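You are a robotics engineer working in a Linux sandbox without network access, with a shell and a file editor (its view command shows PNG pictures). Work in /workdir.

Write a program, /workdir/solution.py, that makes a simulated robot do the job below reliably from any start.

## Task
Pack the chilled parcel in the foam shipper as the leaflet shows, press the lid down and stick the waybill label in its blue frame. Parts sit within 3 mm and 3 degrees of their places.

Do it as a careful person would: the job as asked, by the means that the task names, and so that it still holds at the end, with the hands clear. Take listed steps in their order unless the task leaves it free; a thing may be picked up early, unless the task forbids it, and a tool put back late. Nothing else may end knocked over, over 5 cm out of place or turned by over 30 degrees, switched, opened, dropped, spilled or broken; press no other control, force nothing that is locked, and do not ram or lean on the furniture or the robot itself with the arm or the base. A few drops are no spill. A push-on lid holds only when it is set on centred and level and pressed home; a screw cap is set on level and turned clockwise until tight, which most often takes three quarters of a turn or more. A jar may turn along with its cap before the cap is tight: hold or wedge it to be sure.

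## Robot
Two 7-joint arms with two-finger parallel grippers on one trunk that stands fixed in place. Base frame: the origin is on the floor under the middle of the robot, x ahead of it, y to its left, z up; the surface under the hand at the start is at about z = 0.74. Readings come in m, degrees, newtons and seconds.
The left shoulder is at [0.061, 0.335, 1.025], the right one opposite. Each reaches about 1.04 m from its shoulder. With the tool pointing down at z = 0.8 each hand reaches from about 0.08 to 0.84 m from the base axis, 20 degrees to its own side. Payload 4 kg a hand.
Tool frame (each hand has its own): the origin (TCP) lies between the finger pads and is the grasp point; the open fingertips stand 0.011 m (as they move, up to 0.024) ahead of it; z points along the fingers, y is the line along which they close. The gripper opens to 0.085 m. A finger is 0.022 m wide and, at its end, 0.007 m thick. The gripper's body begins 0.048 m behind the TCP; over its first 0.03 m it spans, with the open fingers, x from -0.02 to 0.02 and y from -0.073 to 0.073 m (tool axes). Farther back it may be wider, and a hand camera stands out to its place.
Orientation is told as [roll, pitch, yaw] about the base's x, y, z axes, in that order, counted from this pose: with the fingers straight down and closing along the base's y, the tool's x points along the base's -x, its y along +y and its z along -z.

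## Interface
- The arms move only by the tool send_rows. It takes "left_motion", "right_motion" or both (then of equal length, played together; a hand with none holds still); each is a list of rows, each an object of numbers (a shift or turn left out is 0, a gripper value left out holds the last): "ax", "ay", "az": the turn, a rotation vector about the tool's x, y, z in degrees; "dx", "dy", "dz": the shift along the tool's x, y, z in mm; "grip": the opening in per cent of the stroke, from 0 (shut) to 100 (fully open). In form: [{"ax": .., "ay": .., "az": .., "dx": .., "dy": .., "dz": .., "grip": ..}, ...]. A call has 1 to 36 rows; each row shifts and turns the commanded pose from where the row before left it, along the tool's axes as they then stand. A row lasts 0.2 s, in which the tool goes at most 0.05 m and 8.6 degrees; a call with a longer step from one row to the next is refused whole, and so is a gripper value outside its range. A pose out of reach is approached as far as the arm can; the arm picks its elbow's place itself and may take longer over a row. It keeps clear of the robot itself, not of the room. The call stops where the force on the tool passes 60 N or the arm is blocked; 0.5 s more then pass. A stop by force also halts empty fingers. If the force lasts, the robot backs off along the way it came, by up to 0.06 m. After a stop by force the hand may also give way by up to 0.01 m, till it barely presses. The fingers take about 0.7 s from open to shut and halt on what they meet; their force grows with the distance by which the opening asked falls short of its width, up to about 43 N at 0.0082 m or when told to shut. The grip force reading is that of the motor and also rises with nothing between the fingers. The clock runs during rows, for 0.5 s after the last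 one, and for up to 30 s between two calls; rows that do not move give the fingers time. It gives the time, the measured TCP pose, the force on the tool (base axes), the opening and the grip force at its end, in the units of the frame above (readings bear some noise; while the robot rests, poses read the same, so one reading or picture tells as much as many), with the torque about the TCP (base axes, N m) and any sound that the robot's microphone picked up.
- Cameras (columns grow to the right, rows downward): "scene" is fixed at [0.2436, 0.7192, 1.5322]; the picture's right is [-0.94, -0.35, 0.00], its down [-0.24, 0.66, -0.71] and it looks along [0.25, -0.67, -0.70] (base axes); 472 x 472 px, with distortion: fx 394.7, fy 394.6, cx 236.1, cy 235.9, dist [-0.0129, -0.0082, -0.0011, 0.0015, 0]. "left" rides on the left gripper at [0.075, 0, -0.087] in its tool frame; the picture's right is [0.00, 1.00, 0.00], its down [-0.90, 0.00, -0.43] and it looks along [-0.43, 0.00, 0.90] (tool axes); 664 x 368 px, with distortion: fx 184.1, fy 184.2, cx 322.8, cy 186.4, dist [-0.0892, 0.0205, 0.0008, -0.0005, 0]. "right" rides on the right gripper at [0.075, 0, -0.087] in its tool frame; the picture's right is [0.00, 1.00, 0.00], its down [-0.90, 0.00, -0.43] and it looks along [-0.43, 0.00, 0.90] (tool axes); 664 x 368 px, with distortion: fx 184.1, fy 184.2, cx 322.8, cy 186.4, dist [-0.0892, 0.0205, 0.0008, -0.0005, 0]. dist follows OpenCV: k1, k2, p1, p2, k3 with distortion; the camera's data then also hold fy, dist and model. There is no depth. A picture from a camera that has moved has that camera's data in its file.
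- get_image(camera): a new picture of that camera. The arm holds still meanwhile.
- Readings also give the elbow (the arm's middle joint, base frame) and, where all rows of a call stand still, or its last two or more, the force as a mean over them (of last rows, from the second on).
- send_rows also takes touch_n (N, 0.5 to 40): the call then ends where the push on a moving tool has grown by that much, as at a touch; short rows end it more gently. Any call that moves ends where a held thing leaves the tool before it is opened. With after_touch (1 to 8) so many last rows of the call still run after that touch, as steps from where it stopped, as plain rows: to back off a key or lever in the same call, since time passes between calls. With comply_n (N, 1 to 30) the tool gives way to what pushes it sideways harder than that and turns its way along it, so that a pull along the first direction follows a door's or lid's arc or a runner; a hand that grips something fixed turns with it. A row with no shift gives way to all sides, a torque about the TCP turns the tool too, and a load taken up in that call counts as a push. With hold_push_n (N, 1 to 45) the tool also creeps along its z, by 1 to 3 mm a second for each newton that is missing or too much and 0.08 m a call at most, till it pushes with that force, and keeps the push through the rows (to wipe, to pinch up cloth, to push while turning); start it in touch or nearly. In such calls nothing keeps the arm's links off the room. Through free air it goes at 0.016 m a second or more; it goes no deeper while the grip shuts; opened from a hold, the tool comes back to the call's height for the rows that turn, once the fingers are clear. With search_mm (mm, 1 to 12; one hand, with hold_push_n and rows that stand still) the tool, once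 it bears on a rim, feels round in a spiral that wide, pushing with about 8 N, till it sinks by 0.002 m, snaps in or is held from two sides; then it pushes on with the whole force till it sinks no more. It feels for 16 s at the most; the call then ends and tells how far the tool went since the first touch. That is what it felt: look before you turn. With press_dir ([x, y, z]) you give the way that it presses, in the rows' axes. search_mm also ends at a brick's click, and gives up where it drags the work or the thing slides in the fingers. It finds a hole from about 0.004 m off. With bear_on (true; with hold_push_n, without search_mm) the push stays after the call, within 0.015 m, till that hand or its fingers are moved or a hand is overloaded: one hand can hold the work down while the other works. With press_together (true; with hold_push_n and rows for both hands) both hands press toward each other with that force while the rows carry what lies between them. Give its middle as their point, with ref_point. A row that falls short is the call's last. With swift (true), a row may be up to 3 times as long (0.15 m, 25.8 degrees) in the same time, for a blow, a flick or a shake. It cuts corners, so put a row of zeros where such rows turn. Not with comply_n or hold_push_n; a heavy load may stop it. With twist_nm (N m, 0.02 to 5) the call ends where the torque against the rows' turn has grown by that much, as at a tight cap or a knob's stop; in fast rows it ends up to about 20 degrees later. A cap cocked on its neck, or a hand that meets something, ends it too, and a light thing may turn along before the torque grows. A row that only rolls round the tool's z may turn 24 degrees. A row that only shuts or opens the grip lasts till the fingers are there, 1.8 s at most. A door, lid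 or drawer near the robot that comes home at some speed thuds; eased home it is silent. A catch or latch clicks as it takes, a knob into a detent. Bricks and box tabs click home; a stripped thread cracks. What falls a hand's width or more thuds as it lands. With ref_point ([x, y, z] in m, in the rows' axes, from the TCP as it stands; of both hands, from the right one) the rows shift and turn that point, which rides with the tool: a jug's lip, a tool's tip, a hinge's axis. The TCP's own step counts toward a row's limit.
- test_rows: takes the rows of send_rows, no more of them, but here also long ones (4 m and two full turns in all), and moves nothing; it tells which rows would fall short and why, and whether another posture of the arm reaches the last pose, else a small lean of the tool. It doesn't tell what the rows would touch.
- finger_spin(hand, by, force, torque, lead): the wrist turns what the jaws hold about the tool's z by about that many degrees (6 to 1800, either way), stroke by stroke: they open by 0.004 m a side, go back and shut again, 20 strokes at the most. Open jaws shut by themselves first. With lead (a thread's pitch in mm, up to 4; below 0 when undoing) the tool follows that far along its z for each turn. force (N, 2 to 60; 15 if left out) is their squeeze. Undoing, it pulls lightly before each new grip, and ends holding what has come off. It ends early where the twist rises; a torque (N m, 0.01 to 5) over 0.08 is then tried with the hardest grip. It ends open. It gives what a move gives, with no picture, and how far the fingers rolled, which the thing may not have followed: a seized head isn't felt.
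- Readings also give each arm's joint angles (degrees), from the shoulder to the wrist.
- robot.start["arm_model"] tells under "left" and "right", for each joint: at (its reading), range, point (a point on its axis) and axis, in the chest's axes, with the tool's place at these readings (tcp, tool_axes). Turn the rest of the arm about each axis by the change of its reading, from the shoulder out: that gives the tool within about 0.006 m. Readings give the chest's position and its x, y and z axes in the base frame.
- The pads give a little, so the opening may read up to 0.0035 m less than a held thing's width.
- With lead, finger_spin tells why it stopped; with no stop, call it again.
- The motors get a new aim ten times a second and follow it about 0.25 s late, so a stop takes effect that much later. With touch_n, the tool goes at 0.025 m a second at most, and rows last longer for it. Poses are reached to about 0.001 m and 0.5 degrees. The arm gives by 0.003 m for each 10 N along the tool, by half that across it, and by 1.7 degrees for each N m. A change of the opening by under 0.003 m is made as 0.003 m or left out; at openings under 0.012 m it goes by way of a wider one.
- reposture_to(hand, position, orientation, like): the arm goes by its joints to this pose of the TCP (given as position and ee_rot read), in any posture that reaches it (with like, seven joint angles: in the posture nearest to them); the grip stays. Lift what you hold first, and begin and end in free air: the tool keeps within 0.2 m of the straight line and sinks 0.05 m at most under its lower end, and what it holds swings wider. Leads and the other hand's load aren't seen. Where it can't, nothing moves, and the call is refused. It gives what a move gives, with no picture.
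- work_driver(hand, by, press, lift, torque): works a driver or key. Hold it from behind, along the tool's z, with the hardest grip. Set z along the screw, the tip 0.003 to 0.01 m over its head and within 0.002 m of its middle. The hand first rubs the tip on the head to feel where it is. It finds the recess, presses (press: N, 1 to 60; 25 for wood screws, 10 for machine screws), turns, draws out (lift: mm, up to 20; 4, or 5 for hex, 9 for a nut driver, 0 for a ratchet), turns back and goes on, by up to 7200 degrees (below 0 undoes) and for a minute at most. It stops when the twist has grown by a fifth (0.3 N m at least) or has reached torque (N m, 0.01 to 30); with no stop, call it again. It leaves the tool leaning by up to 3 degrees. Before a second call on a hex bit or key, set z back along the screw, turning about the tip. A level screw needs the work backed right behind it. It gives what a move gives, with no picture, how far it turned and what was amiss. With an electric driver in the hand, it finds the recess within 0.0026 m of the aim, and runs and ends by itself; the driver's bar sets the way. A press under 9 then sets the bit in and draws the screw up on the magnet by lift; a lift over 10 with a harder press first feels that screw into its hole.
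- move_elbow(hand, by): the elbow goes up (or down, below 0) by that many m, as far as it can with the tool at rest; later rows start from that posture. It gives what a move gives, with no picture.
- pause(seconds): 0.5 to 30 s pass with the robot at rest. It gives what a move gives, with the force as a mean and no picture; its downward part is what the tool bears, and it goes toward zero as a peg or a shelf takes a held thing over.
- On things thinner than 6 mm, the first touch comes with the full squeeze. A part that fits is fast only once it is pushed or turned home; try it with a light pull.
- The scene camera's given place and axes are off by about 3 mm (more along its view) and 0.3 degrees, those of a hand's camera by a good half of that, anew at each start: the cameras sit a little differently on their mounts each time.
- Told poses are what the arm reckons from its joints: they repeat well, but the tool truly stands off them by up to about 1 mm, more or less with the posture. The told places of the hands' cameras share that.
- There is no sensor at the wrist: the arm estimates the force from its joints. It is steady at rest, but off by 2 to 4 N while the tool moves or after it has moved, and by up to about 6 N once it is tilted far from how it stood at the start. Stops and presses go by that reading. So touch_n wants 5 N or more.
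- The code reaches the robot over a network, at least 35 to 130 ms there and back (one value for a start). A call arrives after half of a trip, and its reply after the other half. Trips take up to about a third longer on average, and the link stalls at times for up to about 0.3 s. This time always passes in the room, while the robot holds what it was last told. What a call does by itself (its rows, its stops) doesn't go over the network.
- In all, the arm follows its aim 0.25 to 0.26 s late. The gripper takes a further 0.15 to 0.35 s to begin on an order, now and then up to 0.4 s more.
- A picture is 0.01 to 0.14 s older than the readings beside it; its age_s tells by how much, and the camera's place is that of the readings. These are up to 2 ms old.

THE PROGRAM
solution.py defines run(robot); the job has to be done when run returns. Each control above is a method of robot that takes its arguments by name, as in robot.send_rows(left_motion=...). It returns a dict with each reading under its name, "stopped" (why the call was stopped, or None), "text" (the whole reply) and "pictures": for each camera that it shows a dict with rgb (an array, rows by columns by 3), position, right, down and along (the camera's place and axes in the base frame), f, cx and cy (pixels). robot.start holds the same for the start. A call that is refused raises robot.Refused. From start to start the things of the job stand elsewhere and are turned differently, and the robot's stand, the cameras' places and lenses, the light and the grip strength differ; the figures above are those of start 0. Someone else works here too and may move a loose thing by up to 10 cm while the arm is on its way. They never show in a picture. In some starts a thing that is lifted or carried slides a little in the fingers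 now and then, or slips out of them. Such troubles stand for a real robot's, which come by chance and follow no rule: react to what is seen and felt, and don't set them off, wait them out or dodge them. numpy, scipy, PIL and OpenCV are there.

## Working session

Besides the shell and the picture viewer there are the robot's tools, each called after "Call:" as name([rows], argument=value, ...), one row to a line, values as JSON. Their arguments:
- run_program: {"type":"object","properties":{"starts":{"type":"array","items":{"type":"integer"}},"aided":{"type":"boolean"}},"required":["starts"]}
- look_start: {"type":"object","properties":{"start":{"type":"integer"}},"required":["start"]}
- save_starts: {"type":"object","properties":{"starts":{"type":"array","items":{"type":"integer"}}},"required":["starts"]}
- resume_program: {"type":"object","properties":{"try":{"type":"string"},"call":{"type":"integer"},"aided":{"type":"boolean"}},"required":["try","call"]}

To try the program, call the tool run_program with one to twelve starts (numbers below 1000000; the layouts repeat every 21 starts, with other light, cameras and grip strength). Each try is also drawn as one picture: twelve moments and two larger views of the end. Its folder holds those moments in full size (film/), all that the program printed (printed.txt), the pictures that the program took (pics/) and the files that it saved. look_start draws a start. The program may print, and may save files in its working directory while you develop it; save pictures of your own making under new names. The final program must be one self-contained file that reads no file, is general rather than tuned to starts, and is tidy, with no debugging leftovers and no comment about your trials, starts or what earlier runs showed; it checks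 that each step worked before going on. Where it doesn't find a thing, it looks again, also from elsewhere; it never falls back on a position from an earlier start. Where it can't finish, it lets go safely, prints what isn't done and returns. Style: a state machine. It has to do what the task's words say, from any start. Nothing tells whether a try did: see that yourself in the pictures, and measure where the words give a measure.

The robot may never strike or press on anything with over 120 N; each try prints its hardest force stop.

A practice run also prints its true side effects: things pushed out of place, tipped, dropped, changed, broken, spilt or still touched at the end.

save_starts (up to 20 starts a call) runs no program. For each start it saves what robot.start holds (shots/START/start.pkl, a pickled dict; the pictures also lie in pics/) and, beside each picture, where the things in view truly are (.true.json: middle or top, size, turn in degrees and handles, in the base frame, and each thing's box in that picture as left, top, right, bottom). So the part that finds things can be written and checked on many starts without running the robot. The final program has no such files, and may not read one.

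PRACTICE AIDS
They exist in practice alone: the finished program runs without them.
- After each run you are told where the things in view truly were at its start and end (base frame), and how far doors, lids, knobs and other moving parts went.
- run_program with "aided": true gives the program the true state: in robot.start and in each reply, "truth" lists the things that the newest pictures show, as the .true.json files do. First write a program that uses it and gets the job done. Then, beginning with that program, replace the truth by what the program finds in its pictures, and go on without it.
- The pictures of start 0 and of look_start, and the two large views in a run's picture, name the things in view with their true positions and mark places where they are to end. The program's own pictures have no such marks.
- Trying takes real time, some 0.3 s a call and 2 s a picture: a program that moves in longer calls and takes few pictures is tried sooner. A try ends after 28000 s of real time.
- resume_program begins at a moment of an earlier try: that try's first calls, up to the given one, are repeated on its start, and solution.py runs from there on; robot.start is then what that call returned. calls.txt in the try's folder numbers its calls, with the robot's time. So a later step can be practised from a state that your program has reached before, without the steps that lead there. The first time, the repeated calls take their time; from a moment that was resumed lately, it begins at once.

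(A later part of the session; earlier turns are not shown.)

```bash
cd /workdir && cat src/p30_view.py src/p35_fit.py
```

```text
# ---------------------------------------------------------------- pictures

def ramp(value, low, high):
    return np.clip((value - low) / (high - low), 0, 1)


def excess(a, b):
    return (a - b) / (a + b + 8)


# Picture planes in which edges are looked for, and masks that tell how much a pixel is of a colour.
PLANES = {
    "light": lambda r, g, b: 0.45 * r + 0.4 * g + 0.15 * b,
    "red": lambda r, g, b: r - g,
    "yellow": lambda r, g, b: g - b,
    "blue": lambda r, g, b: b - r,
    "brown": lambda r, g, b: r - b,
    "card": lambda r, g, b: 50 * PLANES["is brown"](r, g, b),
    "is white": lambda r, g, b: ramp(np.minimum(r, b), 105, 140),
    "is paper": lambda r, g, b: ramp(cv2.dilate(np.minimum(r, b), np.ones((2, 2))), 125, 175),
    "is cream": lambda r, g, b: ramp(excess(r, b), -0.02, 0.0) * ramp(g, 80, 100),
    "is red": lambda r, g, b: ramp(excess(r, g), 0.2, 0.3),
    "is yellow": lambda r, g, b: ramp(excess(np.minimum(r, g), b), 0.3, 0.42),
    "is blue": lambda r, g, b: ramp(excess(b, r), 0.21, 0.3),
    "is ink": lambda r, g, b: ramp(b - r - cv2.medianBlur(b - r, 5), 2, 14),
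    "is brown": lambda r, g, b: (ramp(excess(r, b), 0.06, 0.14) * ramp(excess(r, g), 0.03, 0.07)
                                 * ramp(excess(r, g), 0.32, 0.24) * ramp(excess(g, b), 0.48, 0.38)),
}
TABLE_COLOUR = np.array([91.0, 108.0, 120.0])


class View:
    """One picture with its camera. `mount` corrects the camera's told place, in the camera's own axes;
    `gain` evens out its colours; `clear` marks the pixels that show the room."""

    def __init__(self, picture, mount=None, gain=1.0):
        self.rgb = (np.asarray(picture["rgb"]) * gain).astype(np.float32)
        axes = np.column_stack([picture["right"], picture["down"], picture["along"]])
        self.told = Pose(picture["position"], Rotation.from_matrix(axes).as_matrix())
        self.camera = self.told @ (mount or Pose())
        self.focal = np.array([picture["f"], picture.get("fy", picture["f"])])
        self.centre = np.array([picture["cx"], picture["cy"]])
        self.dist = np.asarray(picture.get("dist", np.zeros(5)), float)
        self.clear = np.zeros(self.rgb.shape[:2], np.float32)
        self.clear[2:-2, 2:-2] = 1
        self.planes = {}

    def pixels(self, q):
        """Pixels of points in the camera's axes; those behind it land far outside the picture."""
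        ahead = q[..., 2] > 0.01
        xy = np.clip(q[..., :2] / np.where(ahead, q[..., 2], 1.0)[..., None], -5, 5)
        x, y = xy[..., 0], xy[..., 1]
        k1, k2, p1, p2, k3 = self.dist
        r = x * x + y * y
        g = 1 + r * (k1 + r * (k2 + r * k3))
        bent = np.stack([x * g + 2 * p1 * x * y + p2 * (r + 2 * x * x),
                         y * g + 2 * p2 * x * y + p1 * (r + 2 * y * y)], -1)
        return np.where((ahead & (r < 6))[..., None], bent * self.focal + self.centre, -1000.0)

    def project(self, points):
        return self.pixels(self.camera.local(points))

    def hide(self, points, margin=3):
        """Marks the picture of the convex body round these points as not clear."""
        share = np.linspace(0, 1, 4)[:, None, None, None]
        uv = self.project((points[:, None] * share + points[None] * (1 - share)).reshape(-1, 3))
        uv = uv[uv[:, 0] > -999]
        if len(uv) > 2:
            hull = cv2.convexHull(np.round(uv).astype(np.int32))
            cv2.fillConvexPoly(self.clear, hull, 0)
            cv2.polylines(self.clear, [hull], True, 0, 2 * margin)

    def hide_fingers(self, tool, opening):
        sections = finger_sections(opening)
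        for a, b in zip(sections, sections[1:]):
            for side in (1, -1):
                self.hide(tool.at(np.vstack([a, b]) * [1, side, 1]))
        self.hide(tool.at(box_corners((-0.02, 0.02), (-0.02, 0.02), (-0.085, -0.050))))

    def hide_hand(self, tool, opening):
        """Marks the picture of the other hand as not clear."""
        self.hide_fingers(tool, opening)
        points = hand_points(FULL_OPENING)
        self.hide(tool.at(points[points[:, 2] < -0.07]))

    def plane(self, name):
        if name not in self.planes:
            self.planes[name] = np.ascontiguousarray(PLANES[name](*cv2.split(self.rgb)), np.float32)
        return self.planes[name]

    @staticmethod
    def sample(image, uv):
        uv = np.asarray(uv, np.float32)
        if uv.ndim == 3:
            return cv2.remap(image, uv, None, cv2.INTER_LINEAR)
        return cv2.remap(image, uv[None], None, cv2.INTER_LINEAR)[0]

    def sees(self, points):
        return self.sample(self.clear, self.project(points)) > 0.99

    def table_colours(self):
        """The colours of the pixels that look like the bare table."""
        x, y = np.meshgrid(np.arange(0.28, 0.8, 0.012), np.arange(-0.5, 0.45, 0.012))
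        points = np.column_stack([x.ravel(), y.ravel(), np.full(x.size, TABLE)])
        colours = self.sample(self.rgb, self.project(points))[self.sees(points)]
        blueness = excess(colours[:, 2], colours[:, 0])
        return colours[(blueness > 0.03) & (blueness < 0.26) & (colours[:, 1] > 1.05 * colours[:, 0])]


# ---------------------------------------------------------------- fitting shapes to pictures

class Edges:
    """Points on a thing's edges, in its own axes, each with the edge's direction and the side on which
    the picture plane is brighter."""

    def __init__(self, plane, points, along, bright, least=3.0):
        self.plane, self.points, self.along, self.bright, self.least = plane, points, along, bright, least

    def only(self, keep):
        return Edges(self.plane, self.points[keep], self.along[keep], self.bright[keep], self.least)


def rectangle(plane, half, z, bright_inside=True, pitch=0.006, trim=0.004):
    """The edges of a level rectangle."""
    points, along, inward = [], [], []
    for axis in (0, 1):
        run = np.linspace(trim - half[axis], half[axis] - trim, max(3, int(2 * half[axis] / pitch)))
        t, n = np.eye(3)[axis], np.eye(3)[1 - axis]
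        for sign in (-1, 1):
            points.append(run[:, None] * t + sign * half[1 - axis] * n + z * UP)
            along.append(np.tile(t, (len(run), 1)))
            inward.append(np.tile(-sign * n, (len(run), 1)))
    return Edges(plane, np.vstack(points), np.vstack(along), np.vstack(inward) * (1 if bright_inside else -1))


def silhouette(plane, pieces, eye, pitch=0.003):
    """The outline, seen from `eye`, of convex pieces that are brighter than what lies behind them."""
    ahead = unit(np.vstack(pieces).mean(0) - eye)
    across = np.linalg.svd(ahead[None])[2][1:]

    def flat(points):
        return (100 * (points - eye) @ across.T / np.maximum((points - eye) @ ahead, 1e-3)[:, None]).astype(np.float32)

    rings = [piece[cv2.convexHull(flat(piece), returnPoints=False)[:, 0]] for piece in pieces]
    points, along, bright = [], [], []
    for ring, piece in zip(rings, pieces):
        others = [flat(other) for other in rings if other is not ring]
        for a, b in zip(ring, np.roll(ring, -1, 0)):
            count = max(1, round(np.linalg.norm(b - a) / pitch))
            run = a + (b - a) * ((np.arange(count) + 0.5) / count)[:, None]
            for point, (u, v) in zip(run, flat(run).tolist()):
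                if all(cv2.pointPolygonTest(other, (u, v), True) < -0.3 for other in others):
                    points.append(point)
                    along.append(b - a)
                    bright.append(piece.mean(0) - point)
    points, along, bright = (np.reshape(v, (-1, 3)) for v in (points, along, bright))
    return Edges(plane, points, unit(along), unit(bright), least=6.0)


class Trace:
    """Where a picture shows a thing's edges: each point's step, looked for within `reach` pixels across it."""

    def __init__(self, view, edges, pose, reach):
        self.view, self.looked = view, 0
        self.points, self.uv, self.normal = np.zeros((0, 3)), np.zeros((0, 2)), np.zeros((0, 2))
        if len(edges.points):
            edges = edges.only(view.sees(pose.at(edges.points)))
        if len(edges.points):
            self.measure(edges, pose, reach)

    def measure(self, edges, pose, reach):
        view, world = self.view, pose.at(edges.points)
        uv = view.project(world)
        along = unit(view.project(world + 1e-4 * edges.along @ pose.R.T) - uv + 1e-9)
        normal = along[:, ::-1] * [1, -1]
        side = ((view.project(world + 1e-4 * edges.bright @ pose.R.T) - uv) * normal).sum(1)
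        normal *= np.where(side < 0, -1, 1)[:, None]
        steps = np.arange(-reach - 1.5, reach + 1.51, 0.5)
        line = uv[:, None] + steps[:, None] * normal[:, None]
        profile = sum(view.sample(view.plane(edges.plane), line + k * along[:, None]) for k in (-0.7, 0, 0.7)) / 3
        slope = (profile[:, 4:] + profile[:, 3:-1] - profile[:, 1:-3] - profile[:, :-4]) / 3
        clear = view.sample(view.clear, line[:, 3:-3]) > 0.99
        steps, rows = steps[3:-3], np.arange(len(uv))
        peaks = slope[:, 1:-1] * (clear & (slope[:, 1:-1] >= slope[:, :-2]) & (slope[:, 1:-1] > slope[:, 2:]))
        best = np.argmax(peaks * np.exp(-0.5 * (steps / reach) ** 2), 1)
        before, at, after = (slope[rows, best + k] for k in range(3))
        offset = steps[best] + 0.25 * np.clip((after - before) / np.maximum(2 * at - before - after, 1e-6), -1, 1)
        found = peaks[rows, best] > edges.least
        self.looked = len(uv)
        self.points, self.uv, self.normal = edges.points[found], (uv + offset[:, None] * normal)[found], normal[found]

    def misses(self, pose, camera=None):
        seen = self.view.pixels((camera or self.view.camera).local(pose.at(self.points)))
        return ((seen - self.uv) * self.normal).sum(1)


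def traces(shape, pose, views, reach):
    found = [Trace(view, edges, pose, reach) for view in views for edges in shape(pose.local(view.camera.p))]
    return [t for t in found if t.looked]


def solve(misses, start, scale, rounds=3):
    """Robust least squares. `misses(x)` is in pixels; x counts in expected spreads, which hold it near 0."""
    x = np.array(start, float)
    for _ in range(rounds):
        r = misses(x)
        J = np.column_stack([(misses(x + 1e-3 * e) - r) / 1e-3 for e in np.eye(len(x))])
        w = 1 / (1 + (r / scale) ** 2) ** 2
        x -= np.linalg.solve(J.T @ (J * w[:, None]) + np.eye(len(x)), J.T @ (w * r) + x)
    return x


def freedoms(*ways):
    """The ways in which a fit may move a thing: ("shift", direction, metres) or ("turn", axis, degrees)."""
    return np.array([np.r_[unit(v) * size, 0, 0, 0] if way == "shift" else np.r_[0, 0, 0, unit(v) * np.radians(size)]
                     for way, v, size in ways])


ON_LEVEL = freedoms(("shift", (1, 0, 0), 0.01), ("shift", (0, 1, 0), 0.01), ("turn", UP, 8))


class Fit:
    """A shape fitted to pictures: its pose, how many edge points could be seen and the share that agree."""

    def __init__(self, shape, guess, views, free=ON_LEVEL, reaches=(5, 3, 2)):
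        x, self.pose, found = np.zeros(len(free)), guess, []
        for reach in reaches:
            found = traces(shape, self.pose, views, reach)
            if not found:
                break
            x = solve(lambda x: np.concatenate([t.misses(guess.nudged(x @ free)) for t in found]), x, reach / 2.5)
            self.pose = guess.nudged(x @ free)
        self.seen = sum(t.looked for t in found)
        self.share = sum(int((np.abs(t.misses(self.pose)) < 1.0).sum()) for t in found) / max(self.seen, 1)

    def good(self, share=0.55, seen=20):
        return self.share >= share and self.seen >= seen


def calibrate(views, shape, guess, mount):
    """Finds a hand camera's mount error from its pictures of a level thing. Gives it and the thing's pose."""
    spread = np.array([0.002, 0.002, 0.002, 0.004, 0.004, 0.004])
    x = np.r_[np.r_[mount.p, np.radians(turn_vector(mount.R))] / spread, np.zeros(3)]

    def unpack(x):
        return Pose().nudged(x[:6] * spread), guess.nudged(x[6:] @ ON_LEVEL)

    def misses(x):
        mount, pose = unpack(x)
        return np.concatenate([np.zeros(0)] + [t.misses(pose, t.view.told @ mount) for t in found])

    for reach in (8, 6, 4, 2, 2):
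        mount, pose = unpack(x)
        for view in views:
            view.camera = view.told @ mount
        found = traces(shape, pose, views, reach)
        x = solve(misses, x, reach / 3)
    return unpack(x)


class Layer:
    """A level cut through a thing, for the search: a rounded rectangle with a band that shows the mask's
    colour and a band that doesn't. Bands count from the outline outward."""

    def __init__(self, mask, z, half, radius=0.0, shows=(-1, -0.001), lacks=(0.003, 0.010), centre=0.0):
        self.mask, self.z, self.half, self.radius = mask, z, np.array(half), radius
        self.shows, self.lacks, self.centre = shows, lacks, centre

    def kernel(self, yaw, cell):
        n = int((np.hypot(*self.half) + abs(self.centre) + 0.014) / cell)
        fine = (np.arange(-3 * n - 1, 3 * n + 2) * cell / 3).astype(np.float32)
        c, s = np.float32(heading(yaw)[:2])
        a = np.abs(fine[:, None] * c + fine * s - np.float32(self.centre)) - np.float32(self.half[0] - self.radius)
        b = np.abs(fine * c - fine[:, None] * s) - np.float32(self.half[1] - self.radius)
        d = np.hypot(np.maximum(a, 0), np.maximum(b, 0)) + np.minimum(np.maximum(a, b), 0) - self.radius
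        shows, lacks = ((d > low) & (d < high) for low, high in (self.shows, self.lacks))
        kernel = (shows / shows.sum() - lacks / lacks.sum()).astype(np.float32)
        return 9 * cv2.resize(kernel, (2 * n + 1, 2 * n + 1), interpolation=cv2.INTER_AREA)


def search(layers, yaws, views, area, base, cell, count):
    """The likeliest places of a thing that stands on the level `base` within the area (x0, x1, y0, y1)."""
    rim = max(np.hypot(*layer.half) for layer in layers)
    xs, ys = np.arange(area[0] - rim, area[1] + rim, cell), np.arange(area[2] - rim, area[3] + rim, cell)
    grid = np.stack(np.meshgrid(xs, ys, [0.0], indexing="ij"), -1)[:, :, 0]
    maps = []
    for layer in layers:
        points = grid + UP * (base + layer.z)
        total, weight = np.zeros(grid.shape[:2], np.float32), np.full(grid.shape[:2], 0.01, np.float32)
        for view in views:
            uv, rays = view.project(points), view.camera.p - points
            w = view.sample(view.clear, uv) * rays[..., 2] / np.linalg.norm(rays, axis=-1) ** 2
            total += w * view.sample(view.plane(layer.mask), uv)
            weight += w
        maps.append(total / weight)
    scores = np.array([sum(cv2.filter2D(level, -1, layer.kernel(yaw, cell), borderType=cv2.BORDER_CONSTANT)
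                           for layer, level in zip(layers, maps)) for yaw in yaws]) / len(layers)
    best, which = scores.max(0), scores.argmax(0)
    inside = (grid[..., 0] >= area[0]) & (grid[..., 0] <= area[1]) & (grid[..., 1] >= area[2]) & (grid[..., 1] <= area[3])
    peaks = np.argwhere((best == ndimage.maximum_filter(best, int(0.03 / cell))) & (best > 0.15) & inside)
    peaks = sorted(peaks.tolist(), key=lambda ij: -best[ij[0], ij[1]])[:count]
    return [(Pose.flat(xs[i], ys[j], base, yaws[which[i, j]]), float(best[i, j])) for i, j in peaks]
```

```bash
cd /workdir && cat src/p40_kinds.py src/p20_kin.py; cat dev/d_log.py; cat mk.sh lg.sh
```

```text
# ---------------------------------------------------------------- the things of the job

def slab(half, bottom, top):
    return box_corners((-half[0], half[0]), (-half[1], half[1]), (bottom, top))


def facing(edges, eye, least):
    """Keeps the edges from whose dark side the eye looks, by at least the slope `least`."""
    rays = eye - edges.points
    return edges.only(-(rays * edges.bright).sum(1) > least * rays[:, 2])


class Body:
    """An upright box in a thing's axes, with its upright edges rounded by `radius`."""

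    def __init__(self, half, bottom, top, centre=(0, 0), radius=0.0):
        self.centre = np.array([*centre, (bottom + top) / 2])
        self.half, self.radius = np.array([*half, (top - bottom) / 2]), radius
        if radius:
            self.corners = np.vstack([circle(radius, bottom, 12), circle(radius, top, 12)])
        else:
            self.corners = slab(half, bottom, top) + [*centre, 0]

    def distance(self, points):
        q = np.abs(points - self.centre) - self.half + [self.radius, self.radius, 0]
        side = np.hypot(*np.maximum(q[:, :2], 0).T) + np.minimum(q[:, :2].max(1), 0) - self.radius
        return np.hypot(np.maximum(side, 0), np.maximum(q[:, 2], 0)) + np.minimum(np.maximum(side, q[:, 2]), 0)


class Kind:
    """What a kind of thing measures and looks like. `shape(eye)` gives the edges to fit, `layers` the cuts
    to search with, `period` the turn after which it looks the same (None: any)."""

    def __init__(self, name, bodies, shape, layers=(), period=180, base=TABLE):
        self.name, self.bodies, self.shape = name, bodies, shape
        self.layers, self.period, self.base = layers, period, base
        self.corners = np.vstack([body.corners for body in bodies])
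        self.size = np.hypot(*self.corners[:, :2].T).max()
        self.height = self.corners[:, 2].max()

    def top_shape(self, eye):
        """The edges that still show once the thing is packed."""
        return [edges.only(edges.points[:, 2] > self.height - 0.022) for edges in self.shape(eye)]

    def outline(self, eye):
        """The edges of a divider that hangs free."""
        return [silhouette("card", [self.corners], eye)]

    def spot(self, views, area, count, base=None):
        """Rough poses of such things in the area, each with a score."""
        large = self.size > 0.05
        yaws = np.arange(0, self.period, 4 if large else 10) if self.period else [0.0]
        return search(self.layers, yaws, views, area, base or self.base, 0.004 if large else 0.003, count)

    def find(self, views, area, count=1, guesses=(), base=None):
        """Up to `count` fits of such things standing in the area, the best first."""
        fits = [(Fit(self.shape, pose, views, reaches=(8, 4, 2, 2)), 0.6) for pose in guesses]
        for pose, score in self.spot(views, area, count + 3, base):
            # A single picture places a thing poorly along the line of sight.
            sight = unit((pose.p - views[0].camera.p) * [1, 1, 0])
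            fits += [(Fit(self.shape, pose.moved(sight * shift), views, reaches=(8, 4, 2, 2)), score)
                     for shift in ((0, -0.012, 0.012) if len(views) == 1 else (0,))]
        found = []
        for fit, _ in sorted(fits, key=lambda pair: -pair[0].share - pair[1]):
            if fit.good(0.45) and all(np.linalg.norm(fit.pose.p - other.pose.p) > 0.025 for other in found):
                found.append(fit)
        return found[:count]


SHIPPER_OUTSIDE = rectangle("light", SHIPPER_HALF, LEDGE)
SHIPPER_INSIDE = rectangle("light", CAVITY_HALF, LIP, bright_inside=False)
LABEL_EDGES = rectangle("light", LABEL_HALF, 0.0, pitch=0.004)
RACK_EDGES = rectangle("brown", RACK_HALF, RACK_TOP)
BOTTLE_PIECES = [np.vstack([circle(0.0175, 0.078), circle(0.0175, 0.058)]),
                 np.vstack([circle(0.017, 0.058), circle(0.026, 0.045), circle(0.026, 0.034)])]
BRICK_PIECES = [np.vstack([slab((0.0272, 0.0093), 0.0025, 0.0655), slab((0.0247, 0.0068), 0, 0.068)])]


def shipper_shape(eye):
    return [facing(SHIPPER_OUTSIDE, eye, -1.0), facing(SHIPPER_INSIDE, eye, 0.15)]


def rack_shape(eye):
    return [facing(RACK_EDGES, eye, -0.3)]


def bottle_kind(name, colour):
    bodies = [Body((r, r), bottom, top, radius=r)
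              for r, bottom, top in ((0.026, 0, 0.047), (0.0215, 0.047, 0.053), (0.0175, 0.053, 0.078))]
    layers = [Layer("is " + colour, z, (r, r), r) for z, r in ((0.077, 0.0175), (0.042, 0.026))]
    return Kind(name, bodies, lambda eye: [silhouette(colour, BOTTLE_PIECES, eye)], layers, None)


def divider_kind(name, length):
    half = (length / 2, 0.0015)
    top = rectangle("brown", half, 0.044, pitch=0.004, trim=0.001)
    return Kind(name, [Body(half, 0, 0.044)], lambda eye: [top])


def lid_kind(width):
    """The lid, squeezed to this share of its width."""
    half, frame, handle = (np.multiply(half, (1, width)) for half in (SHIPPER_HALF, FRAME_HALF, HANDLE_HALF))
    line = np.multiply(FRAME_LINE / 2, (1, width))
    edges = [rectangle("light", half, LID_TOP), rectangle("blue", frame + line, LID_TOP, trim=0.007),
             rectangle("blue", frame - line, LID_TOP, bright_inside=False, trim=0.007)]
    bodies = [Body(half, 0, LID_TOP)] + [Body(handle, LID_TOP, HANDLE_TOP, (s * HANDLE_AT, 0)) for s in SIDES]
    return Kind("lid", bodies, lambda eye: edges,
                [Layer("is white", LID_TOP, half, shows=(-0.03, -0.002)),
                 Layer("is ink", LID_TOP, frame, shows=(-0.002, 0.002), lacks=(0.006, 0.012))])


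WALL = 0.0175 / 2
SHIPPER = Kind("shipper",
               [Body(SHIPPER_HALF, 0, FLOOR)]
               + [Body((SHIPPER_HALF[0], WALL), 0, LIP, (0, s * (CAVITY_HALF[1] + WALL))) for s in SIDES]
               + [Body((WALL, SHIPPER_HALF[1]), 0, LIP, (s * (CAVITY_HALF[0] + WALL), 0)) for s in SIDES]
               + [Body((0.0035, CAVITY_HALF[1]), 0, WALL_TOP, (s * CROSS_WALL, 0)) for s in SIDES],
               shipper_shape,
               [Layer("is white", LEDGE, SHIPPER_HALF, shows=(-0.015, -0.002)),
                Layer("is white", LIP, CAVITY_HALF, shows=(0.001, 0.008), lacks=(-0.010, -0.002))])
LID, SQUEEZED_LID = lid_kind(1.0), lid_kind(0.6)
LABEL = Kind("waybill label", [Body(LABEL_HALF, 0, 0.0005)], lambda eye: [LABEL_EDGES],
             [Layer("is paper", 0.0, LABEL_HALF, shows=(-0.012, -0.001))], base=TABLE + LABEL_LEVEL)
RACK = Kind("divider rack", [Body(RACK_HALF, 0, 0.013)], rack_shape,
            [Layer("is brown", RACK_TOP, RACK_HALF, shows=(-0.03, -0.002))])
CHILLI = bottle_kind("chilli sauce bottle", "red")
HONEY = bottle_kind("honey bottle", "yellow")
BRICK = Kind("ice brick", [Body((0.0275, 0.0095), 0, 0.068)],
             lambda eye: [silhouette("blue", BRICK_PIECES, eye, 0.002)],
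             [Layer("is blue", z, (0.0275, 0.0095)) for z in (0.066, 0.035, 0.003)])
LONG_DIVIDER = divider_kind("long divider", 0.179)
SHORT_DIVIDER = divider_kind("short divider", 0.118)


# ---------------------------------------------------------------- arm kinematics

def spin_z(a):
    c, s, o = np.cos(a), np.sin(a), np.zeros_like(a)
    return np.stack([c, -s, o, s, c, o, o, o, o + 1], -1).reshape(a.shape + (3, 3))


def spin_y(a):
    c, s, o = np.cos(a), np.sin(a), np.zeros_like(a)
    return np.stack([c, o, s, o, o + 1, o, -s, o, c], -1).reshape(a.shape + (3, 3))


class Kinematics:
    """A shoulder-elbow-wrist model of one arm, taken from the arm model that the robot tells."""

    SWIVELS = np.radians(np.arange(-80.0, 81.0, 8.0))

    def __init__(self, model, chest):
        self.model, self.chest = model, chest
        self.limits = np.array(model["range"], float)
        tool, points, axes = self.forward(np.zeros(7))
        self.shoulder = np.array([points[0][0], points[0][1], points[1][2]])
        self.upper = points[3][2] - points[1][2]
        self.fore = points[5][2] - points[3][2]
        self.hand = tool.p[2] - points[5][2]
        self.signs = np.sign(axes[:, 1] + axes[:, 2])
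        self.flange = tool.R
        self.outward = np.sign(self.shoulder[1])

    def forward(self, q):
        """The tool's pose, and each joint's point and axis, at these joint angles."""
        m, link, points, axes = self.model, self.chest, [], []
        for point, axis, zero, angle in zip(m["point"], m["axis"], m["at"], q):
            points.append(link.at(point))
            axes.append(link.R @ unit(axis))
            R = turn(axis, angle - zero)
            link = link @ Pose(np.array(point) - R @ point, R)
        return link @ Pose(m["tcp"], np.array(m["tool_axes"]).T), np.array(points), np.array(axes)

    def wrist(self, pose):
        """Where the wrist is for a tool pose, counted from the shoulder."""
        return pose.p - self.hand * pose.R[:, 2] - self.shoulder

    def posture(self, pose, longest=0.722):
        """The easiest joint angles for a pose and their cost, or (None, inf) if it is out of reach."""
        wrist = self.wrist(pose)
        d = np.linalg.norm(wrist)
        if not 0.275 < d < longest:
            return None, np.inf
        n = wrist / d
        top = unit(UP - n * n[2])
        side = np.cross(top, n) * self.outward
        along = (d * d + self.upper ** 2 - self.fore ** 2) / (2 * d)
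        swivel = self.SWIVELS[:, None]
        elbow = n * along + np.sqrt(self.upper ** 2 - along ** 2) * (top * np.cos(swivel) + side * np.sin(swivel))
        a1, a2 = np.arctan2(elbow[:, 1], elbow[:, 0]), np.arccos(elbow[:, 2] / self.upper)
        R = spin_z(a1) @ spin_y(a2)
        fore = np.einsum("nji,nj->ni", R, (wrist - elbow) / self.fore)
        a3, a4 = np.arctan2(fore[:, 1], fore[:, 0]), np.arccos(np.clip(fore[:, 2], -1, 1))
        W = (R @ spin_z(a3) @ spin_y(a4)).transpose(0, 2, 1) @ pose.R @ self.flange.T
        a5, a6 = np.arctan2(W[:, 1, 2], W[:, 0, 2]), np.arccos(np.clip(W[:, 2, 2], -1, 1))
        a7 = np.arctan2(W[:, 2, 1], -W[:, 2, 0])
        both = [(a1, a2, a3, a4, a5, a6, a7), (a1, a2, a3, a4, a5 + np.pi, -a6, a7 + np.pi)]
        q = wrap(np.degrees(np.vstack([np.stack(a, 1) for a in both]))) * self.signs
        room = np.minimum(q - self.limits[:, 0], self.limits[:, 1] - q)
        cost = (np.tile((np.degrees(self.SWIVELS) - 12) / 40, 2) ** 2 + (q[:, 4] / 100) ** 4 + (q[:, 6] / 140) ** 4
                + (np.clip(20 - np.abs(q[:, 5]), 0, None) / 20) ** 2
                + (np.clip(20 - room, 0, None) ** 2).sum(1) / 150 + (max(d - 0.68, 0) / 0.03) ** 2)
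        cost[room.min(1) < 5] = np.inf
        best = int(np.argmin(cost))
        return (q[best], float(cost[best])) if np.isfinite(cost[best]) else (None, np.inf)


# ================= development wrapper (not part of the final program) =================
import pickle, time, traceback, os, sys
_LOG = open('log.txt', 'w', buffering=1)
def dlog(*a): print(*a, file=_LOG)
NAMES = {SHIPPER: 'foam shipper', LID: 'foam lid', LABEL: 'waybill label', CHILLI: 'chilli sauce bottle', HONEY: 'honey bottle',
         BRICK: 'ice brick', LONG_DIVIDER: 'long divider', SHORT_DIVIDER: 'short divider'}
def r1(v, k=1000): return np.round(np.array(v) * k, 1).tolist()
class Spy:
    def __init__(s, robot, n0=0):
        s._r, s.Refused, s.start, s.n, s.truth, s.pics, s.state, s.job = robot, robot.Refused, robot.start, n0, robot.start.get('truth'), [], '', None
        s.first = {}
    def __getattr__(s, name):
        f = getattr(s._r, name)
        def call(**kw):
            r = f(**kw); s.n += 1
            if name == 'get_image':
                s.truth = r.get('truth')
                s.pics.append((s.state, kw['camera'], r['pictures'][kw['camera']], {k: v for k, v in s.job.link.readings.items() if k not in ('pictures', 'truth', 'arm_model')}, s.truth, s.n))
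                with open('pics.pkl', 'ab') as fh: pickle.dump(s.pics.pop(), fh)
                s.report(kw['camera'])
            elif name == 'test_rows':
                if 'fall short' in r['text']: dlog('  #%d test' % s.n, r['text'][:230])
            else:
                h = kw.get('hand') or ('left' if 'left_motion' in kw else 'right')
                if h + '_position' in r:
                    extra = [l for l in r['text'].split('\n') if l and not any(l.startswith(k) for k in ('clock', 'left_', 'right_', 'chest', 'left joints', 'right joints'))]
                    dlog('  #%d t%.1f %s %s n%d' % (s.n, r['clock'], name[:5], h[0], len(kw.get(h + '_motion', []))), r[h + '_position'], 'F', r[h + '_contact_force'], 'w', r[h + '_gripper_width'], r[h + '_grasp_force'],
                         'q', np.round(r[h + '_joint angles']).astype(int).tolist(), ' '.join(extra)[:200])
            return r
        return call
    def true(s, thing, near):
        T = [t for t in s.truth or [] if t['name'] == NAMES.get(thing.kind)]
        return min(T, key=lambda t: np.linalg.norm(np.array(t['centre']) - near), default=None)
    def report(s, cam):
        job = s.job; plan = job.plan
        msg = '  #%d pic %s' % (s.n, cam)
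        if s.truth and not plan and job.room.one(LID) and job.room.one(LID).place:
            T = {t['name']: t for t in s.truth}; a, b = T.get('waybill label'), T.get('foam lid')
            if a and b:
                fr = job.label_plan.frame(job.room).R if job.label_plan else np.eye(3)
                msg += ' | label-lid %s yaw %.1f tilt %s z %s lid tilt %s' % (r1((np.array(a['centre']) - b['centre']) @ fr), wrap(a['yaw'] + 90 - b['yaw'], 180), a['tilt'], a['foot_top_z'], b['tilt'])
        if s.truth and s.state in ('recover', 'seek'): tr(s, NAMES.get(plan.thing.kind) if plan else '')
        if s.truth and plan:
            th = plan.thing; held = s.state in ('carry', 'insert', 'take', 'seek_shipper') 
            pose = plan.arm.pose @ plan.in_hand if held else th.pose
            mid = pose.at([0, 0, th.kind.height / 2]); t = s.true(th, mid)
            if t:
                frame = plan.arm.pose.R if held else job.room.one(SHIPPER).pose.R if th.place else np.eye(3)
                yaw = wrap(t['yaw'] + (90 if th.kind in (BRICK, LABEL) else 0) - pose.yaw, 180) if th.kind.period else 0
                msg += ' | true-believed %s %s yaw %.1f tilt %s' % ('tool' if held else 'box' if th.place else 'base', r1((np.array(t['centre']) - mid) @ frame), yaw, t['tilt'])
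            sh = job.room.one(SHIPPER); t = s.true(sh, sh.pose.p)
            if t: msg += ' | shipper %s %.1f' % (r1((np.array(t['centre']) - sh.pose.p)[:2]), wrap(t['yaw'] - sh.pose.yaw, 180))
        dlog(msg)
_fit_init = Fit.__init__
def _fit(self, shape, guess, *a, **k):
    _fit_init(self, shape, guess, *a, **k)
    fr = sys._getframe(1)
    if fr.f_code.co_name == '<genexpr>': fr = sys._getframe(2)
    caller = fr.f_code.co_name
    if caller not in ('find', '<listcomp>', 'racked'):
        R = fr.f_locals['tool'].R if caller == 'check_hold' else np.eye(3)
        if caller == 'check_hold': guess = fr.f_locals['held']
        dlog('     fit[%s] share %.2f n%d shift %s turn %.1f' % (caller, self.share, self.seen, r1((self.pose.p - guess.p) @ R), self.pose.angle_to(guess)))
Fit.__init__ = _fit
KIND_LIST = [SHIPPER, LID, LABEL, RACK, CHILLI, HONEY, BRICK, LONG_DIVIDER, SHORT_DIVIDER]
class Pk(pickle.Pickler):
    def persistent_id(s, o):
        if isinstance(o, Kind): return ('kind', o.name)
        if isinstance(o, Place) and o in PACKING: return ('place', PACKING.index(o))
        if o is LABEL_PLACE: return ('labelplace', 0)
        if isinstance(o, View): return ('none', 0)
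        if isinstance(o, Link): return ('link', 0)
        if type(o).__name__ in ('Pose', 'Thing', 'Room', 'Arm', 'Kinematics', 'Plan', 'Grasp', 'Place') and False: return None
class Un(pickle.Unpickler):
    def persistent_load(s, p): return [k for k in KIND_LIST if k.name == p[1]][0] if p[0] == 'kind' else PACKING[p[1]] if p[0] == 'place' else LABEL_PLACE if p[0] == 'labelplace' else None if p[0] == 'none' else s.link
    def find_class(s, m, n): return globals()[n] if n in globals() and isinstance(globals()[n], type) else super().find_class(m, n)
def snapshot(job, state, n):
    import types
    mod = sys.modules.setdefault(Pose.__module__, types.ModuleType(Pose.__module__))
    for k, v in globals().items():
        if isinstance(v, type) and v.__module__ == Pose.__module__: setattr(mod, k, v)
    os.makedirs('snap', exist_ok=True)
    with open('snap/%04d_%s.pkl' % (n, state), 'wb') as f:
        Pk(f).dump({k: v for k, v in job.__dict__.items() if not callable(v)})
RESUME = None; STOP_AT = None; HOOK = None
def run(robot):
    spy = Spy(robot)
    if RESUME:
        spy.n = int(os.path.basename(RESUME[0]).split('_')[0])
        job = Job.__new__(Job); link = Link(spy); u = Un(open(RESUME[0], 'rb')); u.link = link
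        job.__dict__.update(dict(views={}, label_plan=None, print=None, lid_pressed=False, label_pressed=False, surveys=1)); job.__dict__.update(u.load()); job.link = link
        for a in job.arms: a.calibrated = True
    else:
        job = Job(spy)
    spy.job = job
    def traced(name):
        f = getattr(Job, name)
        def state():
            spy.state = name; t0 = time.process_time()
            p = job.plan
            dlog('== %s #%d t%.1f %s' % (name, spy.n, job.link.readings.get('clock', 0), ('%s %s pitch %d lean %d depth %d cost %.0f' % (p.thing.kind.name, p.arm.hand, np.degrees(np.arcsin(p.grasp.tool.R[2, 0])), p.grasp.tipped.tilt, p.grasp.depth * 1000, p.cost)) if p and name == 'approach' else ''))
            if name in SNAP_STATES: snapshot(job, name, spy.n)
            if STOP_AT and STOP_AT(job, name): return None
            try:
                return f(job)
            except Setback as e:
                dlog('!! setback', e); raise
        state.__name__ = name
        return state
    for name in STATE_NAMES:
        if hasattr(Job, name): setattr(job, name, traced(name))
    try:
        if HOOK: HOOK(job, spy)
        else: job.run(getattr(job, RESUME[1])) if RESUME else job.run()
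    except Exception:
        dlog(traceback.format_exc()); print(traceback.format_exc()[-600:])
    dlog('== end t%.1f' % job.link.readings.get('clock', 0))
STATE_NAMES = 'survey take_stock seek choose approach take carry insert set_lid let_go inspect inspect_lid press_lid recover seek_shipper sight_label pinch_label lay_label release_label press_label finish give_up'.split()
SNAP_STATES = 'choose recover seek pinch_label lay_label'.split()
def tr(spy, *names):
    for t in spy.truth or []:
        if t['name'] in names: dlog('     truth', t['name'], t['centre'], 'yaw', t['yaw'], 'tilt', t['tilt'], t['foot_top_z'], t['size'])
def snap_path(run, n):
    import glob
    return glob.glob('/workdir/runs/%s/snap/%04d_*.pkl' % (run, n))[0]
def relink(job, spy):
    job.link = Link(spy)
    for a in job.arms: a.link = job.link
#!/bin/bash
# development build: mk.sh [extra files]
cd /workdir; cat src/p*.py dev/d_log.py "$@" > solution.py; python3 -m py_compile solution.py
#!/bin/bash
# lg.sh run [from [to]] : compact log
f=$(ls -d /workdir/runs/$1*|head -1)/log.txt
sed 's/ q \[[^]]*\]//; s/ \[0.273, 0.156, 0.0[0-9]*\]//; s/; the commanded pose.*//' $f | cut -c1-${W:-170} | sed -n "${2:-1},${3:-\$}p"
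```

View /workdir/start0/pics/000_scene.png

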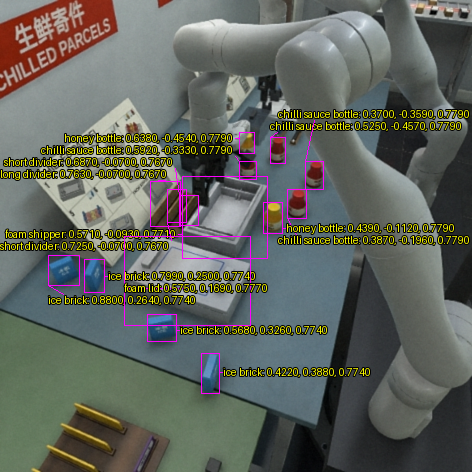

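```bash
cd /workdir && ls runs dev | head -120; cat dev/off.py dev/ev2.py dev/ev5.py dev/t16.py
```

```text
dev:
crop.py
d_arm.py
d_log.py
d_model.py
e1.py
e2.py
e3.py
e4.py
e5.py
ev2.py
ev3.py
ev4.py
ev5.py
lidscale.py
meas1.py
off.py
pull.py
r1.py
show.py
stat1.py
t1.py
t10.py
t11.py
t12.py
t13.py
t14.py
t15.py
t16.py
t2.py
t3.py
t4.py
t5.py
t6.py
t7.py
t8.py
t9.py
x1.py
x10.py
x11.py
x12.py
x13.py
x14.py
x15.py
x16.py
x17.py
x2.py
x3.py
x4.py
x5.py
x6.py
x7.py
x8.py
x9.py
xlib.py
xlib2.py

runs:
002_start2
003_start2
004_start2
005_start3
006_start19
007_start0
007_start1
007_start12
007_start13
007_start14
007_start5
007_start6
007_start8
008_start0
008_start3
009_start0
009_start12
009_start19
009_start3
009_start5
009_start8
010_start3
011_start3
012_start3
013_start3
014_start3
015_start3
016_start3
017_start3
018_start3
019_start3
020_start3
021_start3
022_start3
023_start3
024_start3
025_start21
025_start22
025_start27
025_start29
025_start30
025_start31
025_start32
025_start33
025_start35
025_start37
025_start39
025_start40
026_start3
027_start27
028_start3
029_start3
030_start27
031_start3
import glob,pickle,time,sys,os,json
_src=''.join(open(f).read() for f in sorted(glob.glob('/workdir/src/p*.py')))
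open('/tmp/lib_all.py','w').write(_src)
sys.path.insert(0,'/tmp')
from lib_all import *
np.set_printoptions(precision=4,suppress=True,linewidth=160)
DOWN=np.diag([-1.0,1.0,-1.0])
def tool(rd,h): return Pose(rd[h+'_position'],Rotation.from_euler('xyz',rd[h+'_ee_rot'],degrees=True).as_matrix()@DOWN)
def mkview(l,mount=None,gain=1.0):
    v=View(l[2],mount,gain)
    if l[1]!='scene': v.hide_fingers(tool(l[3],l[1]),l[3][l[1]+'_gripper_width'])
    return v
def gain_of(ls):
    c=np.vstack([mkview(l).table_colours() for l in ls])
    return TABLE_COLOUR/np.median(c,0)
def tpose(t):
    yaw=t['yaw']+(90 if t['name'] in('ice brick','waybill label') else 0)
    return Pose.flat(t['centre'][0],t['centre'][1],t['foot_top_z'][0],yaw)
def start_truth(s):
    out=[]
    for c in ('scene','left','right'):
        for t in json.load(open(f'/workdir/shots/{s%21}/pics/000_{c}.true.json'))['things']:
            if not any(o['name']==t['name'] and o['centre']==t['centre'] for o in out): out.append(t)
    return out
def overlay(v,items,sc=2):
    im=cv2.resize(np.clip(v.rgb,0,255).astype(np.uint8)[...,::-1].copy(),None,fx=sc,fy=sc,interpolation=cv2.INTER_CUBIC)
    m=cv2.resize(v.clear,None,fx=sc,fy=sc,interpolation=cv2.INTER_NEAREST)<0.5
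    im[m]=(im[m]*0.7+np.array([0,60,0])).astype(np.uint8)
    for shape,pose in items:
        for e in shape(pose.local(v.camera.p)):
            if len(e.points):
                for u in v.project(pose.at(e.points)):
                    cv2.circle(im,(int((u[0]+.5)*sc),int((u[1]+.5)*sc)),1,(255,0,255),-1)
    return im
KINDS={'foam shipper':SHIPPER,'foam lid':LID,'waybill label':LABEL,'chilli sauce bottle':CHILLI,'honey bottle':HONEY,'ice brick':BRICK}
def load_pics(run):
    run=glob.glob('/workdir/runs/'+run+'*')[0] if not run.startswith('/') else run
    out={}
    with open(run+'/pics.pkl','rb') as f:
        while True:
            try: l=pickle.load(f); out[l[5]]=l
            except EOFError: break
    return out
class Un(pickle.Unpickler):
    def persistent_load(s,p): return [k for k in (SHIPPER,LID,LABEL,RACK,CHILLI,HONEY,BRICK,LONG_DIVIDER,SHORT_DIVIDER) if k.name==p[1]][0] if p[0]=='kind' else PACKING[p[1]] if p[0]=='place' else LABEL_PLACE if p[0]=='labelplace' else None
    def find_class(s,m,n): return globals()[n] if n in globals() and isinstance(globals()[n],type) else super().find_class(m,n)
def load_snap(run,n=10**9):
    run=glob.glob('/workdir/runs/'+run+'*')[0] if not run.startswith('/') else run
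    fs=[f for f in sorted(glob.glob(run+'/snap/*.pkl'))]
    f=([f for f in fs if int(os.path.basename(f)[:4])<=n] or fs[:1])[-1]
    return Un(open(f,'rb')).load()
def runview(run,n,P=None):
    P=P or load_pics(run); l=P[n]; S=load_snap(run,n)
    a=[a for a in S['arms'] if a.hand==l[1]]
    return (mkview(l,a[0].mount,a[0].gain) if a else mkview(l)),l,S
from off import *
import re
NM={'long divider':LONG_DIVIDER,'short divider':SHORT_DIVIDER,'chilli sauce bottle':CHILLI,'honey bottle':HONEY,'ice brick':BRICK}
for d in sum([sorted(glob.glob('/workdir/runs/%s*'%r),key=lambda d:int(d.split('start')[1])) for r in sys.argv[1:]],[]):
    if not os.path.exists(d+'/pics.pkl'): print(d,'no pics'); continue
    P=load_pics(d); log=open(d+'/log.txt').read(); dev={}; lab=lid=None
    for n,l in P.items():
        T=l[4] or []; N={t['name']:t for t in T}; sh=N.get('foam shipper')
        if l[0]=='pulltest': break
        if 'waybill label' in N and 'foam lid' in N:
            a,b=N['waybill label'],N['foam lid']; lab=(np.round(tpose(b).local(a['centre'])[:2]*1000,1).tolist(),wrap(a['yaw']+90-b['yaw'],180))
        if not sh: continue
        if 'foam lid' in N: lid=(np.round((tpose(sh).local(N['foam lid']['centre'])-[0,0,0.091])*1000,1).tolist(),N['foam lid']['tilt'])
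        if 'S' not in dev: dev['S']=sh['yaw']
        F=tpose(sh)
        if abs(wrap(F.yaw-dev['S']))>90: F=F@Pose.flat(0,0,0,180)
        for t in T:
            k=NM.get(t['name'])
            if not k: continue
            q=F.local(t['centre'])
            for i,p in enumerate(PACKING):
                e=q-p.pose.at([0,0,k.height/2])
                if p.kind is k and np.hypot(*e[:2])<0.02 and abs(e[2])<0.02:
                    dev[i]=(np.linalg.norm(e)*1000,np.round(e*1000,1).tolist(),abs(wrap(tpose(t).yaw-F.yaw-p.pose.yaw,180)) if k.period else 0,t['tilt'],t['name'])
    dev.pop('S',None); w=max(dev.values(),default=None)
    pull=re.findall(r'truth foam shipper .*? tilt (\S+) (\[.*?\])',log.split('== pulltest')[1]) if '== pulltest' in log else None
    print(os.path.basename(d),'t',re.findall(r'== end t(\S+)',log),'parts',len(dev),'worst %.1f %s %s'%(w[0],w[1],w[4][:5]) if w else '','ang',max((max(v[2],v[3]) for v in dev.values()),default=0),'lid',lid,'label',lab,'pull',pull and pull[-1],'repos',log.count(' repos '))
    for m in re.findall(r'!! setback (.*)',log): print('      !',m[:100])
    if 'Traceback' in log: print(log[log.index('Traceback'):][-400:])
import sys,glob,re,numpy as np
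R={}
for d in sum([sorted(glob.glob('/workdir/runs/%s*'%r)) for r in sys.argv[1:]],[]):
    L=open(d+'/log.txt').read().split('\n'); what=st=''
    for l in L:
        m=re.match(r'== (\w+) #\d+ t\S+ ?(.*)',l)
        if m:
            st=m[1]
            if st=='approach': what=m[2].split(' left')[0].split(' right')[0][:9]
        m=re.search(r'true-believed (\w+) (\[.*?\]) yaw (\S+) tilt (\d+)',l)
        if m:
            v=eval(m[2])
            if np.abs(v[:2]).max()<4 and abs(v[2])<4: R.setdefault((what,st,m[1]),[]).append(v+[float(m[3])])
        m=re.search(r'shipper (\[.*?\]) (\S+)$',l)
        if m and np.abs(eval(m[1])).max()<4: R.setdefault(('shipper',st,''),[]).append(eval(m[1])+[0,float(m[2])])
        m=re.search(r'LETGO (\[.*?\])',l)
        if m: R.setdefault((what,'letgo',''),[]).append(eval(m[1])+[0])
for k,v in sorted(R.items()):
    v=np.array(v); print(k,len(v),'mean',np.round(v.mean(0),1),'sd',np.round(v.std(0),2))
from off import *
for run in sorted(glob.glob('/workdir/runs/025*'))+sorted(glob.glob('/workdir/runs/009*')):
    P=load_pics(run)
    try: S=load_snap(run,0)
    except Exception as e: print(run,e); continue
    first=int(os.path.basename(sorted(glob.glob(run+'/snap/*.pkl'))[0])[:4])
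    views=[runview(run,n,P)[0] for n,l in P.items() if n<=first]
    T=start_truth(int(run.split('start')[1])); ld=[t for t in T if t['name']=='long divider']
    out=[]
    for pose,score in RACK.spot(views,BENCH,4):
        f=Fit(RACK.shape,pose,views,reaches=(8,4,2,2)); p=f.pose if f.pose.R[0,1]<0 else f.pose@Pose.flat(0,0,0,180)
        r=racked(p,views); out.append((score+sum(x.share for _,x in r)/3,score,f.share,[round(x.share,2) for _,x in r],p))
    out.sort(key=lambda o:-o[0]); p=out[0][-1]
    room=Room(); room.furnish(p,views); lx=(p@LEAFLET_FOOT).local(room.furniture[1][0].p)[0]
    print(run[-7:],[(round(o[1],2),round(o[2],2),o[3]) for o in out[:2]],'err',ld and np.round(1000*(p.at([0,RACK_SLOTS[0],0])-ld[0]['centre'])[:2],1),round(p.yaw,1),'leaflet %.3f y %.3f'%(lx,p.at([lx,-0.14,0])[1]))
```

```bash
cd /workdir/dev && tail -n 40 t12.py t13.py t14.py t15.py | cut -c1-220; cat t5.py | cut -c1-220
```

```text
==> t12.py <==
from off import *
P=load_pics('025_start33')
for n,l in P.items():
    if n>=285:
        N={t['name']:t for t in l[4] or []}
        print(n,l[0],l[1],*[(k[5:],N[k]['centre'],N[k]['yaw'],N[k]['tilt'],N[k]['foot_top_z']) for k in ('foam shipper','foam lid') if k in N])

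==> t13.py <==
from off import *
P=load_pics(sys.argv[1])
for n,l in list(P.items()):
    T=l[4] or []; N={t['name']:t for t in T}; sh=N.get('foam shipper')
    if not sh or n<int(sys.argv[2]): continue
    F=tpose(sh)
    print(n,l[0],sh['centre'][:2],[ (t['name'][:1],np.round(F.local(t['centre'])[:2]*1000).astype(int).tolist()) for t in T if ('bottle' in t['name'] or 'short' in t['name']) and np.abs(F.local(t['centre'])[0])<0.1 and n

==> t14.py <==
from off import *
D=[]
for run in sorted(glob.glob('/workdir/runs/025*')):
    P=load_pics(run)
    for n,l in P.items():
        if l[0]!='approach' or not l[4]: continue
        tl=tool(l[3],l[1])
        T=[t for t in l[4] if t['name']=='ice brick' and np.hypot(*(np.array(t['centre'])-tl.p)[:2])<0.03 and t['foot_top_z'][0]<0.745]
        if not T: continue
        v,_,S=runview(run,n,P); p=tpose(T[0])
        if p.local(v.camera.p)[0]<0: p=p@Pose.flat(0,0,0,180)
        D.append((v,p,run[-2:],n))
def ev(shape,tag):
    E=[]
    for v,p,_,_ in D:
        f=Fit(shape,p,[v],reaches=(8,4,2,2)); E.append(np.r_[p.local(f.pose.p)[:2]*1000,f.share])
    E=np.array(E); print(tag,len(E),E.mean(0).round(2),E.std(0).round(2)); return E
for hx,hy,c,z0 in ((0.0275,0.0095,0.002,0),(0.0275,0.0095,0.003,0),(0.027,0.009,0.002,0),(0.027,0.009,0.003,0),(0.0265,0.009,0.002,0),(0.0265,0.009,0.003,0),(0.026,0.009,0.002,0),(0.026,0.009,0.001,0)):
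    piece=np.vstack([slab((hx,hy),z0+c,0.068-c),slab((hx-c,hy-c),z0,0.068)])
    E=ev(lambda eye:[silhouette('blue',[piece],eye,0.002)],str((hx,hy,c,z0)))
    far=np.array([p.local(v.camera.p)[0]>0.04 for v,p,_,_ in D]); print('      oblique',E[far,0].mean().round(2),E[far,0].std().round(2),'above',E[~far,0].mean().round(2),E[~far,0].std().round(2))

==> t15.py <==
from off import *
R={}; ims=[]
def top_shape(kind):
    if kind is BRICK:
        piece=np.vstack([slab((0.0272,0.0093),0.05,0.0655),slab((0.0247,0.0068),0.05,0.068)])
        return lambda eye:[(lambda e:e.only(e.points[:,2]>0.052))(silhouette('blue',[piece],eye,0.002))]
    return kind.shape
for run in sorted(glob.glob('/workdir/runs/025*')):
    P=load_pics(run)
    for n,l in P.items():
        if l[0]!='inspect' or not l[4]: continue
        v,_,S=runview(run,n,P); room=S['room']; packed=[t for t in room.things if t.place]
        if len(packed)>=13: continue
        th=max(packed,key=lambda t:PACKING.index(t.place))
        T=min([t for t in l[4] if t['name']==th.kind.name] or [None],key=lambda t:t and np.linalg.norm(np.array(t['centre'])-th.pose.p))
        if not T: continue
        sh=room.one(SHIPPER)
        f0=Fit(SHIPPER.shape,sh.pose,[v],reaches=(7,4,2,2))
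        f=Fit(top_shape(th.kind),th.pose,[v],IN_SHIPPER,reaches=(6,3,2))
        g=Fit(top_shape(th.kind),th.pose,[v],ON_LEVEL/2,reaches=(6,3,2))
        e=(f.pose.p-tpose(T).p)*1000; e2=(g.pose.p-tpose(T).p)*1000
        for t in packed: v.hide(t.pose.at(t.kind.corners),1)
        f1=Fit(SHIPPER.shape,sh.pose,[v],reaches=(7,4,2,2))
        R.setdefault(th.kind.name,[]).append([f.share,f.seen,np.hypot(*e[:2]),e[2],g.share,np.hypot(*e2[:2]),f0.share,f1.share,f1.seen])
for k,v in R.items():
    v=np.array(v); print(k,len(v),'\n  mean',v.mean(0).round(2),'\n  min ',v.min(0).round(2),'\n  max ',v.max(0).round(2))
from off import *
class FakeRobot:
    Refused=Exception
    def __init__(s,n): s.start=pickle.load(open(f'/workdir/shots/{n}/start.pkl','rb'))
def true_room(s):
    room=Room(); tr=start_truth(s)
    for t in tr:
        k=dict(KINDS,**{'long divider':LONG_DIVIDER,'short divider':SHORT_DIVIDER}).get(t['name'])
        if k:
            p=tpose(t)
            if k is LABEL:
                if p.R[0,0]<0: p=p@Pose.flat(0,0,0,180)
                room.dispenser=p
            if not k.period: p=Pose(p.p)
            room.things.append(Thing(k,p))
        if k is LONG_DIVIDER: room.things.append(Thing(RACK,Pose.flat(p.p[0]-0.026,p.p[1],TABLE,90)))
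    return room
if __name__=='__main__':
  for s in range(20):
    link=Link(FakeRobot(s)); arms=[Arm(link,h) for h in HANDS]; room=true_room(s); sh=room.one(SHIPPER); o=[]; t0=time.time()
    for place in PACKING:
        cands=sorted([t for t in room.all(place.kind) if not t.place],key=lambda t:np.linalg.norm(t.pose.p-sh.pose.p))
        if not cands: o.append('?'); continue
        for t in cands:
            plan=best_plan(room,arms,t,GRASPS[t.kind],sh.pose@place.pose,place)
            if plan: break
        if plan:
            g=plan.grasp; pitch=np.degrees(np.arcsin(g.tool.R[2,0]))
            o.append('%s%s%d%s:%.0f'%(place.kind.name[0],plan.arm.hand[0].upper(),round(pitch),'/%d'%round(g.tipped.tilt) if g.tipped.tilt>1 else '',plan.cost))
            arms.sort(key=lambda a:a is not plan.arm)
        else: t=cands[0]; o.append(place.kind.name[0]+'XXX')
        t.pose=sh.pose@place.pose; t.place=place
    print(s,'%.1fs'%(time.time()-t0),' '.join(o))
```

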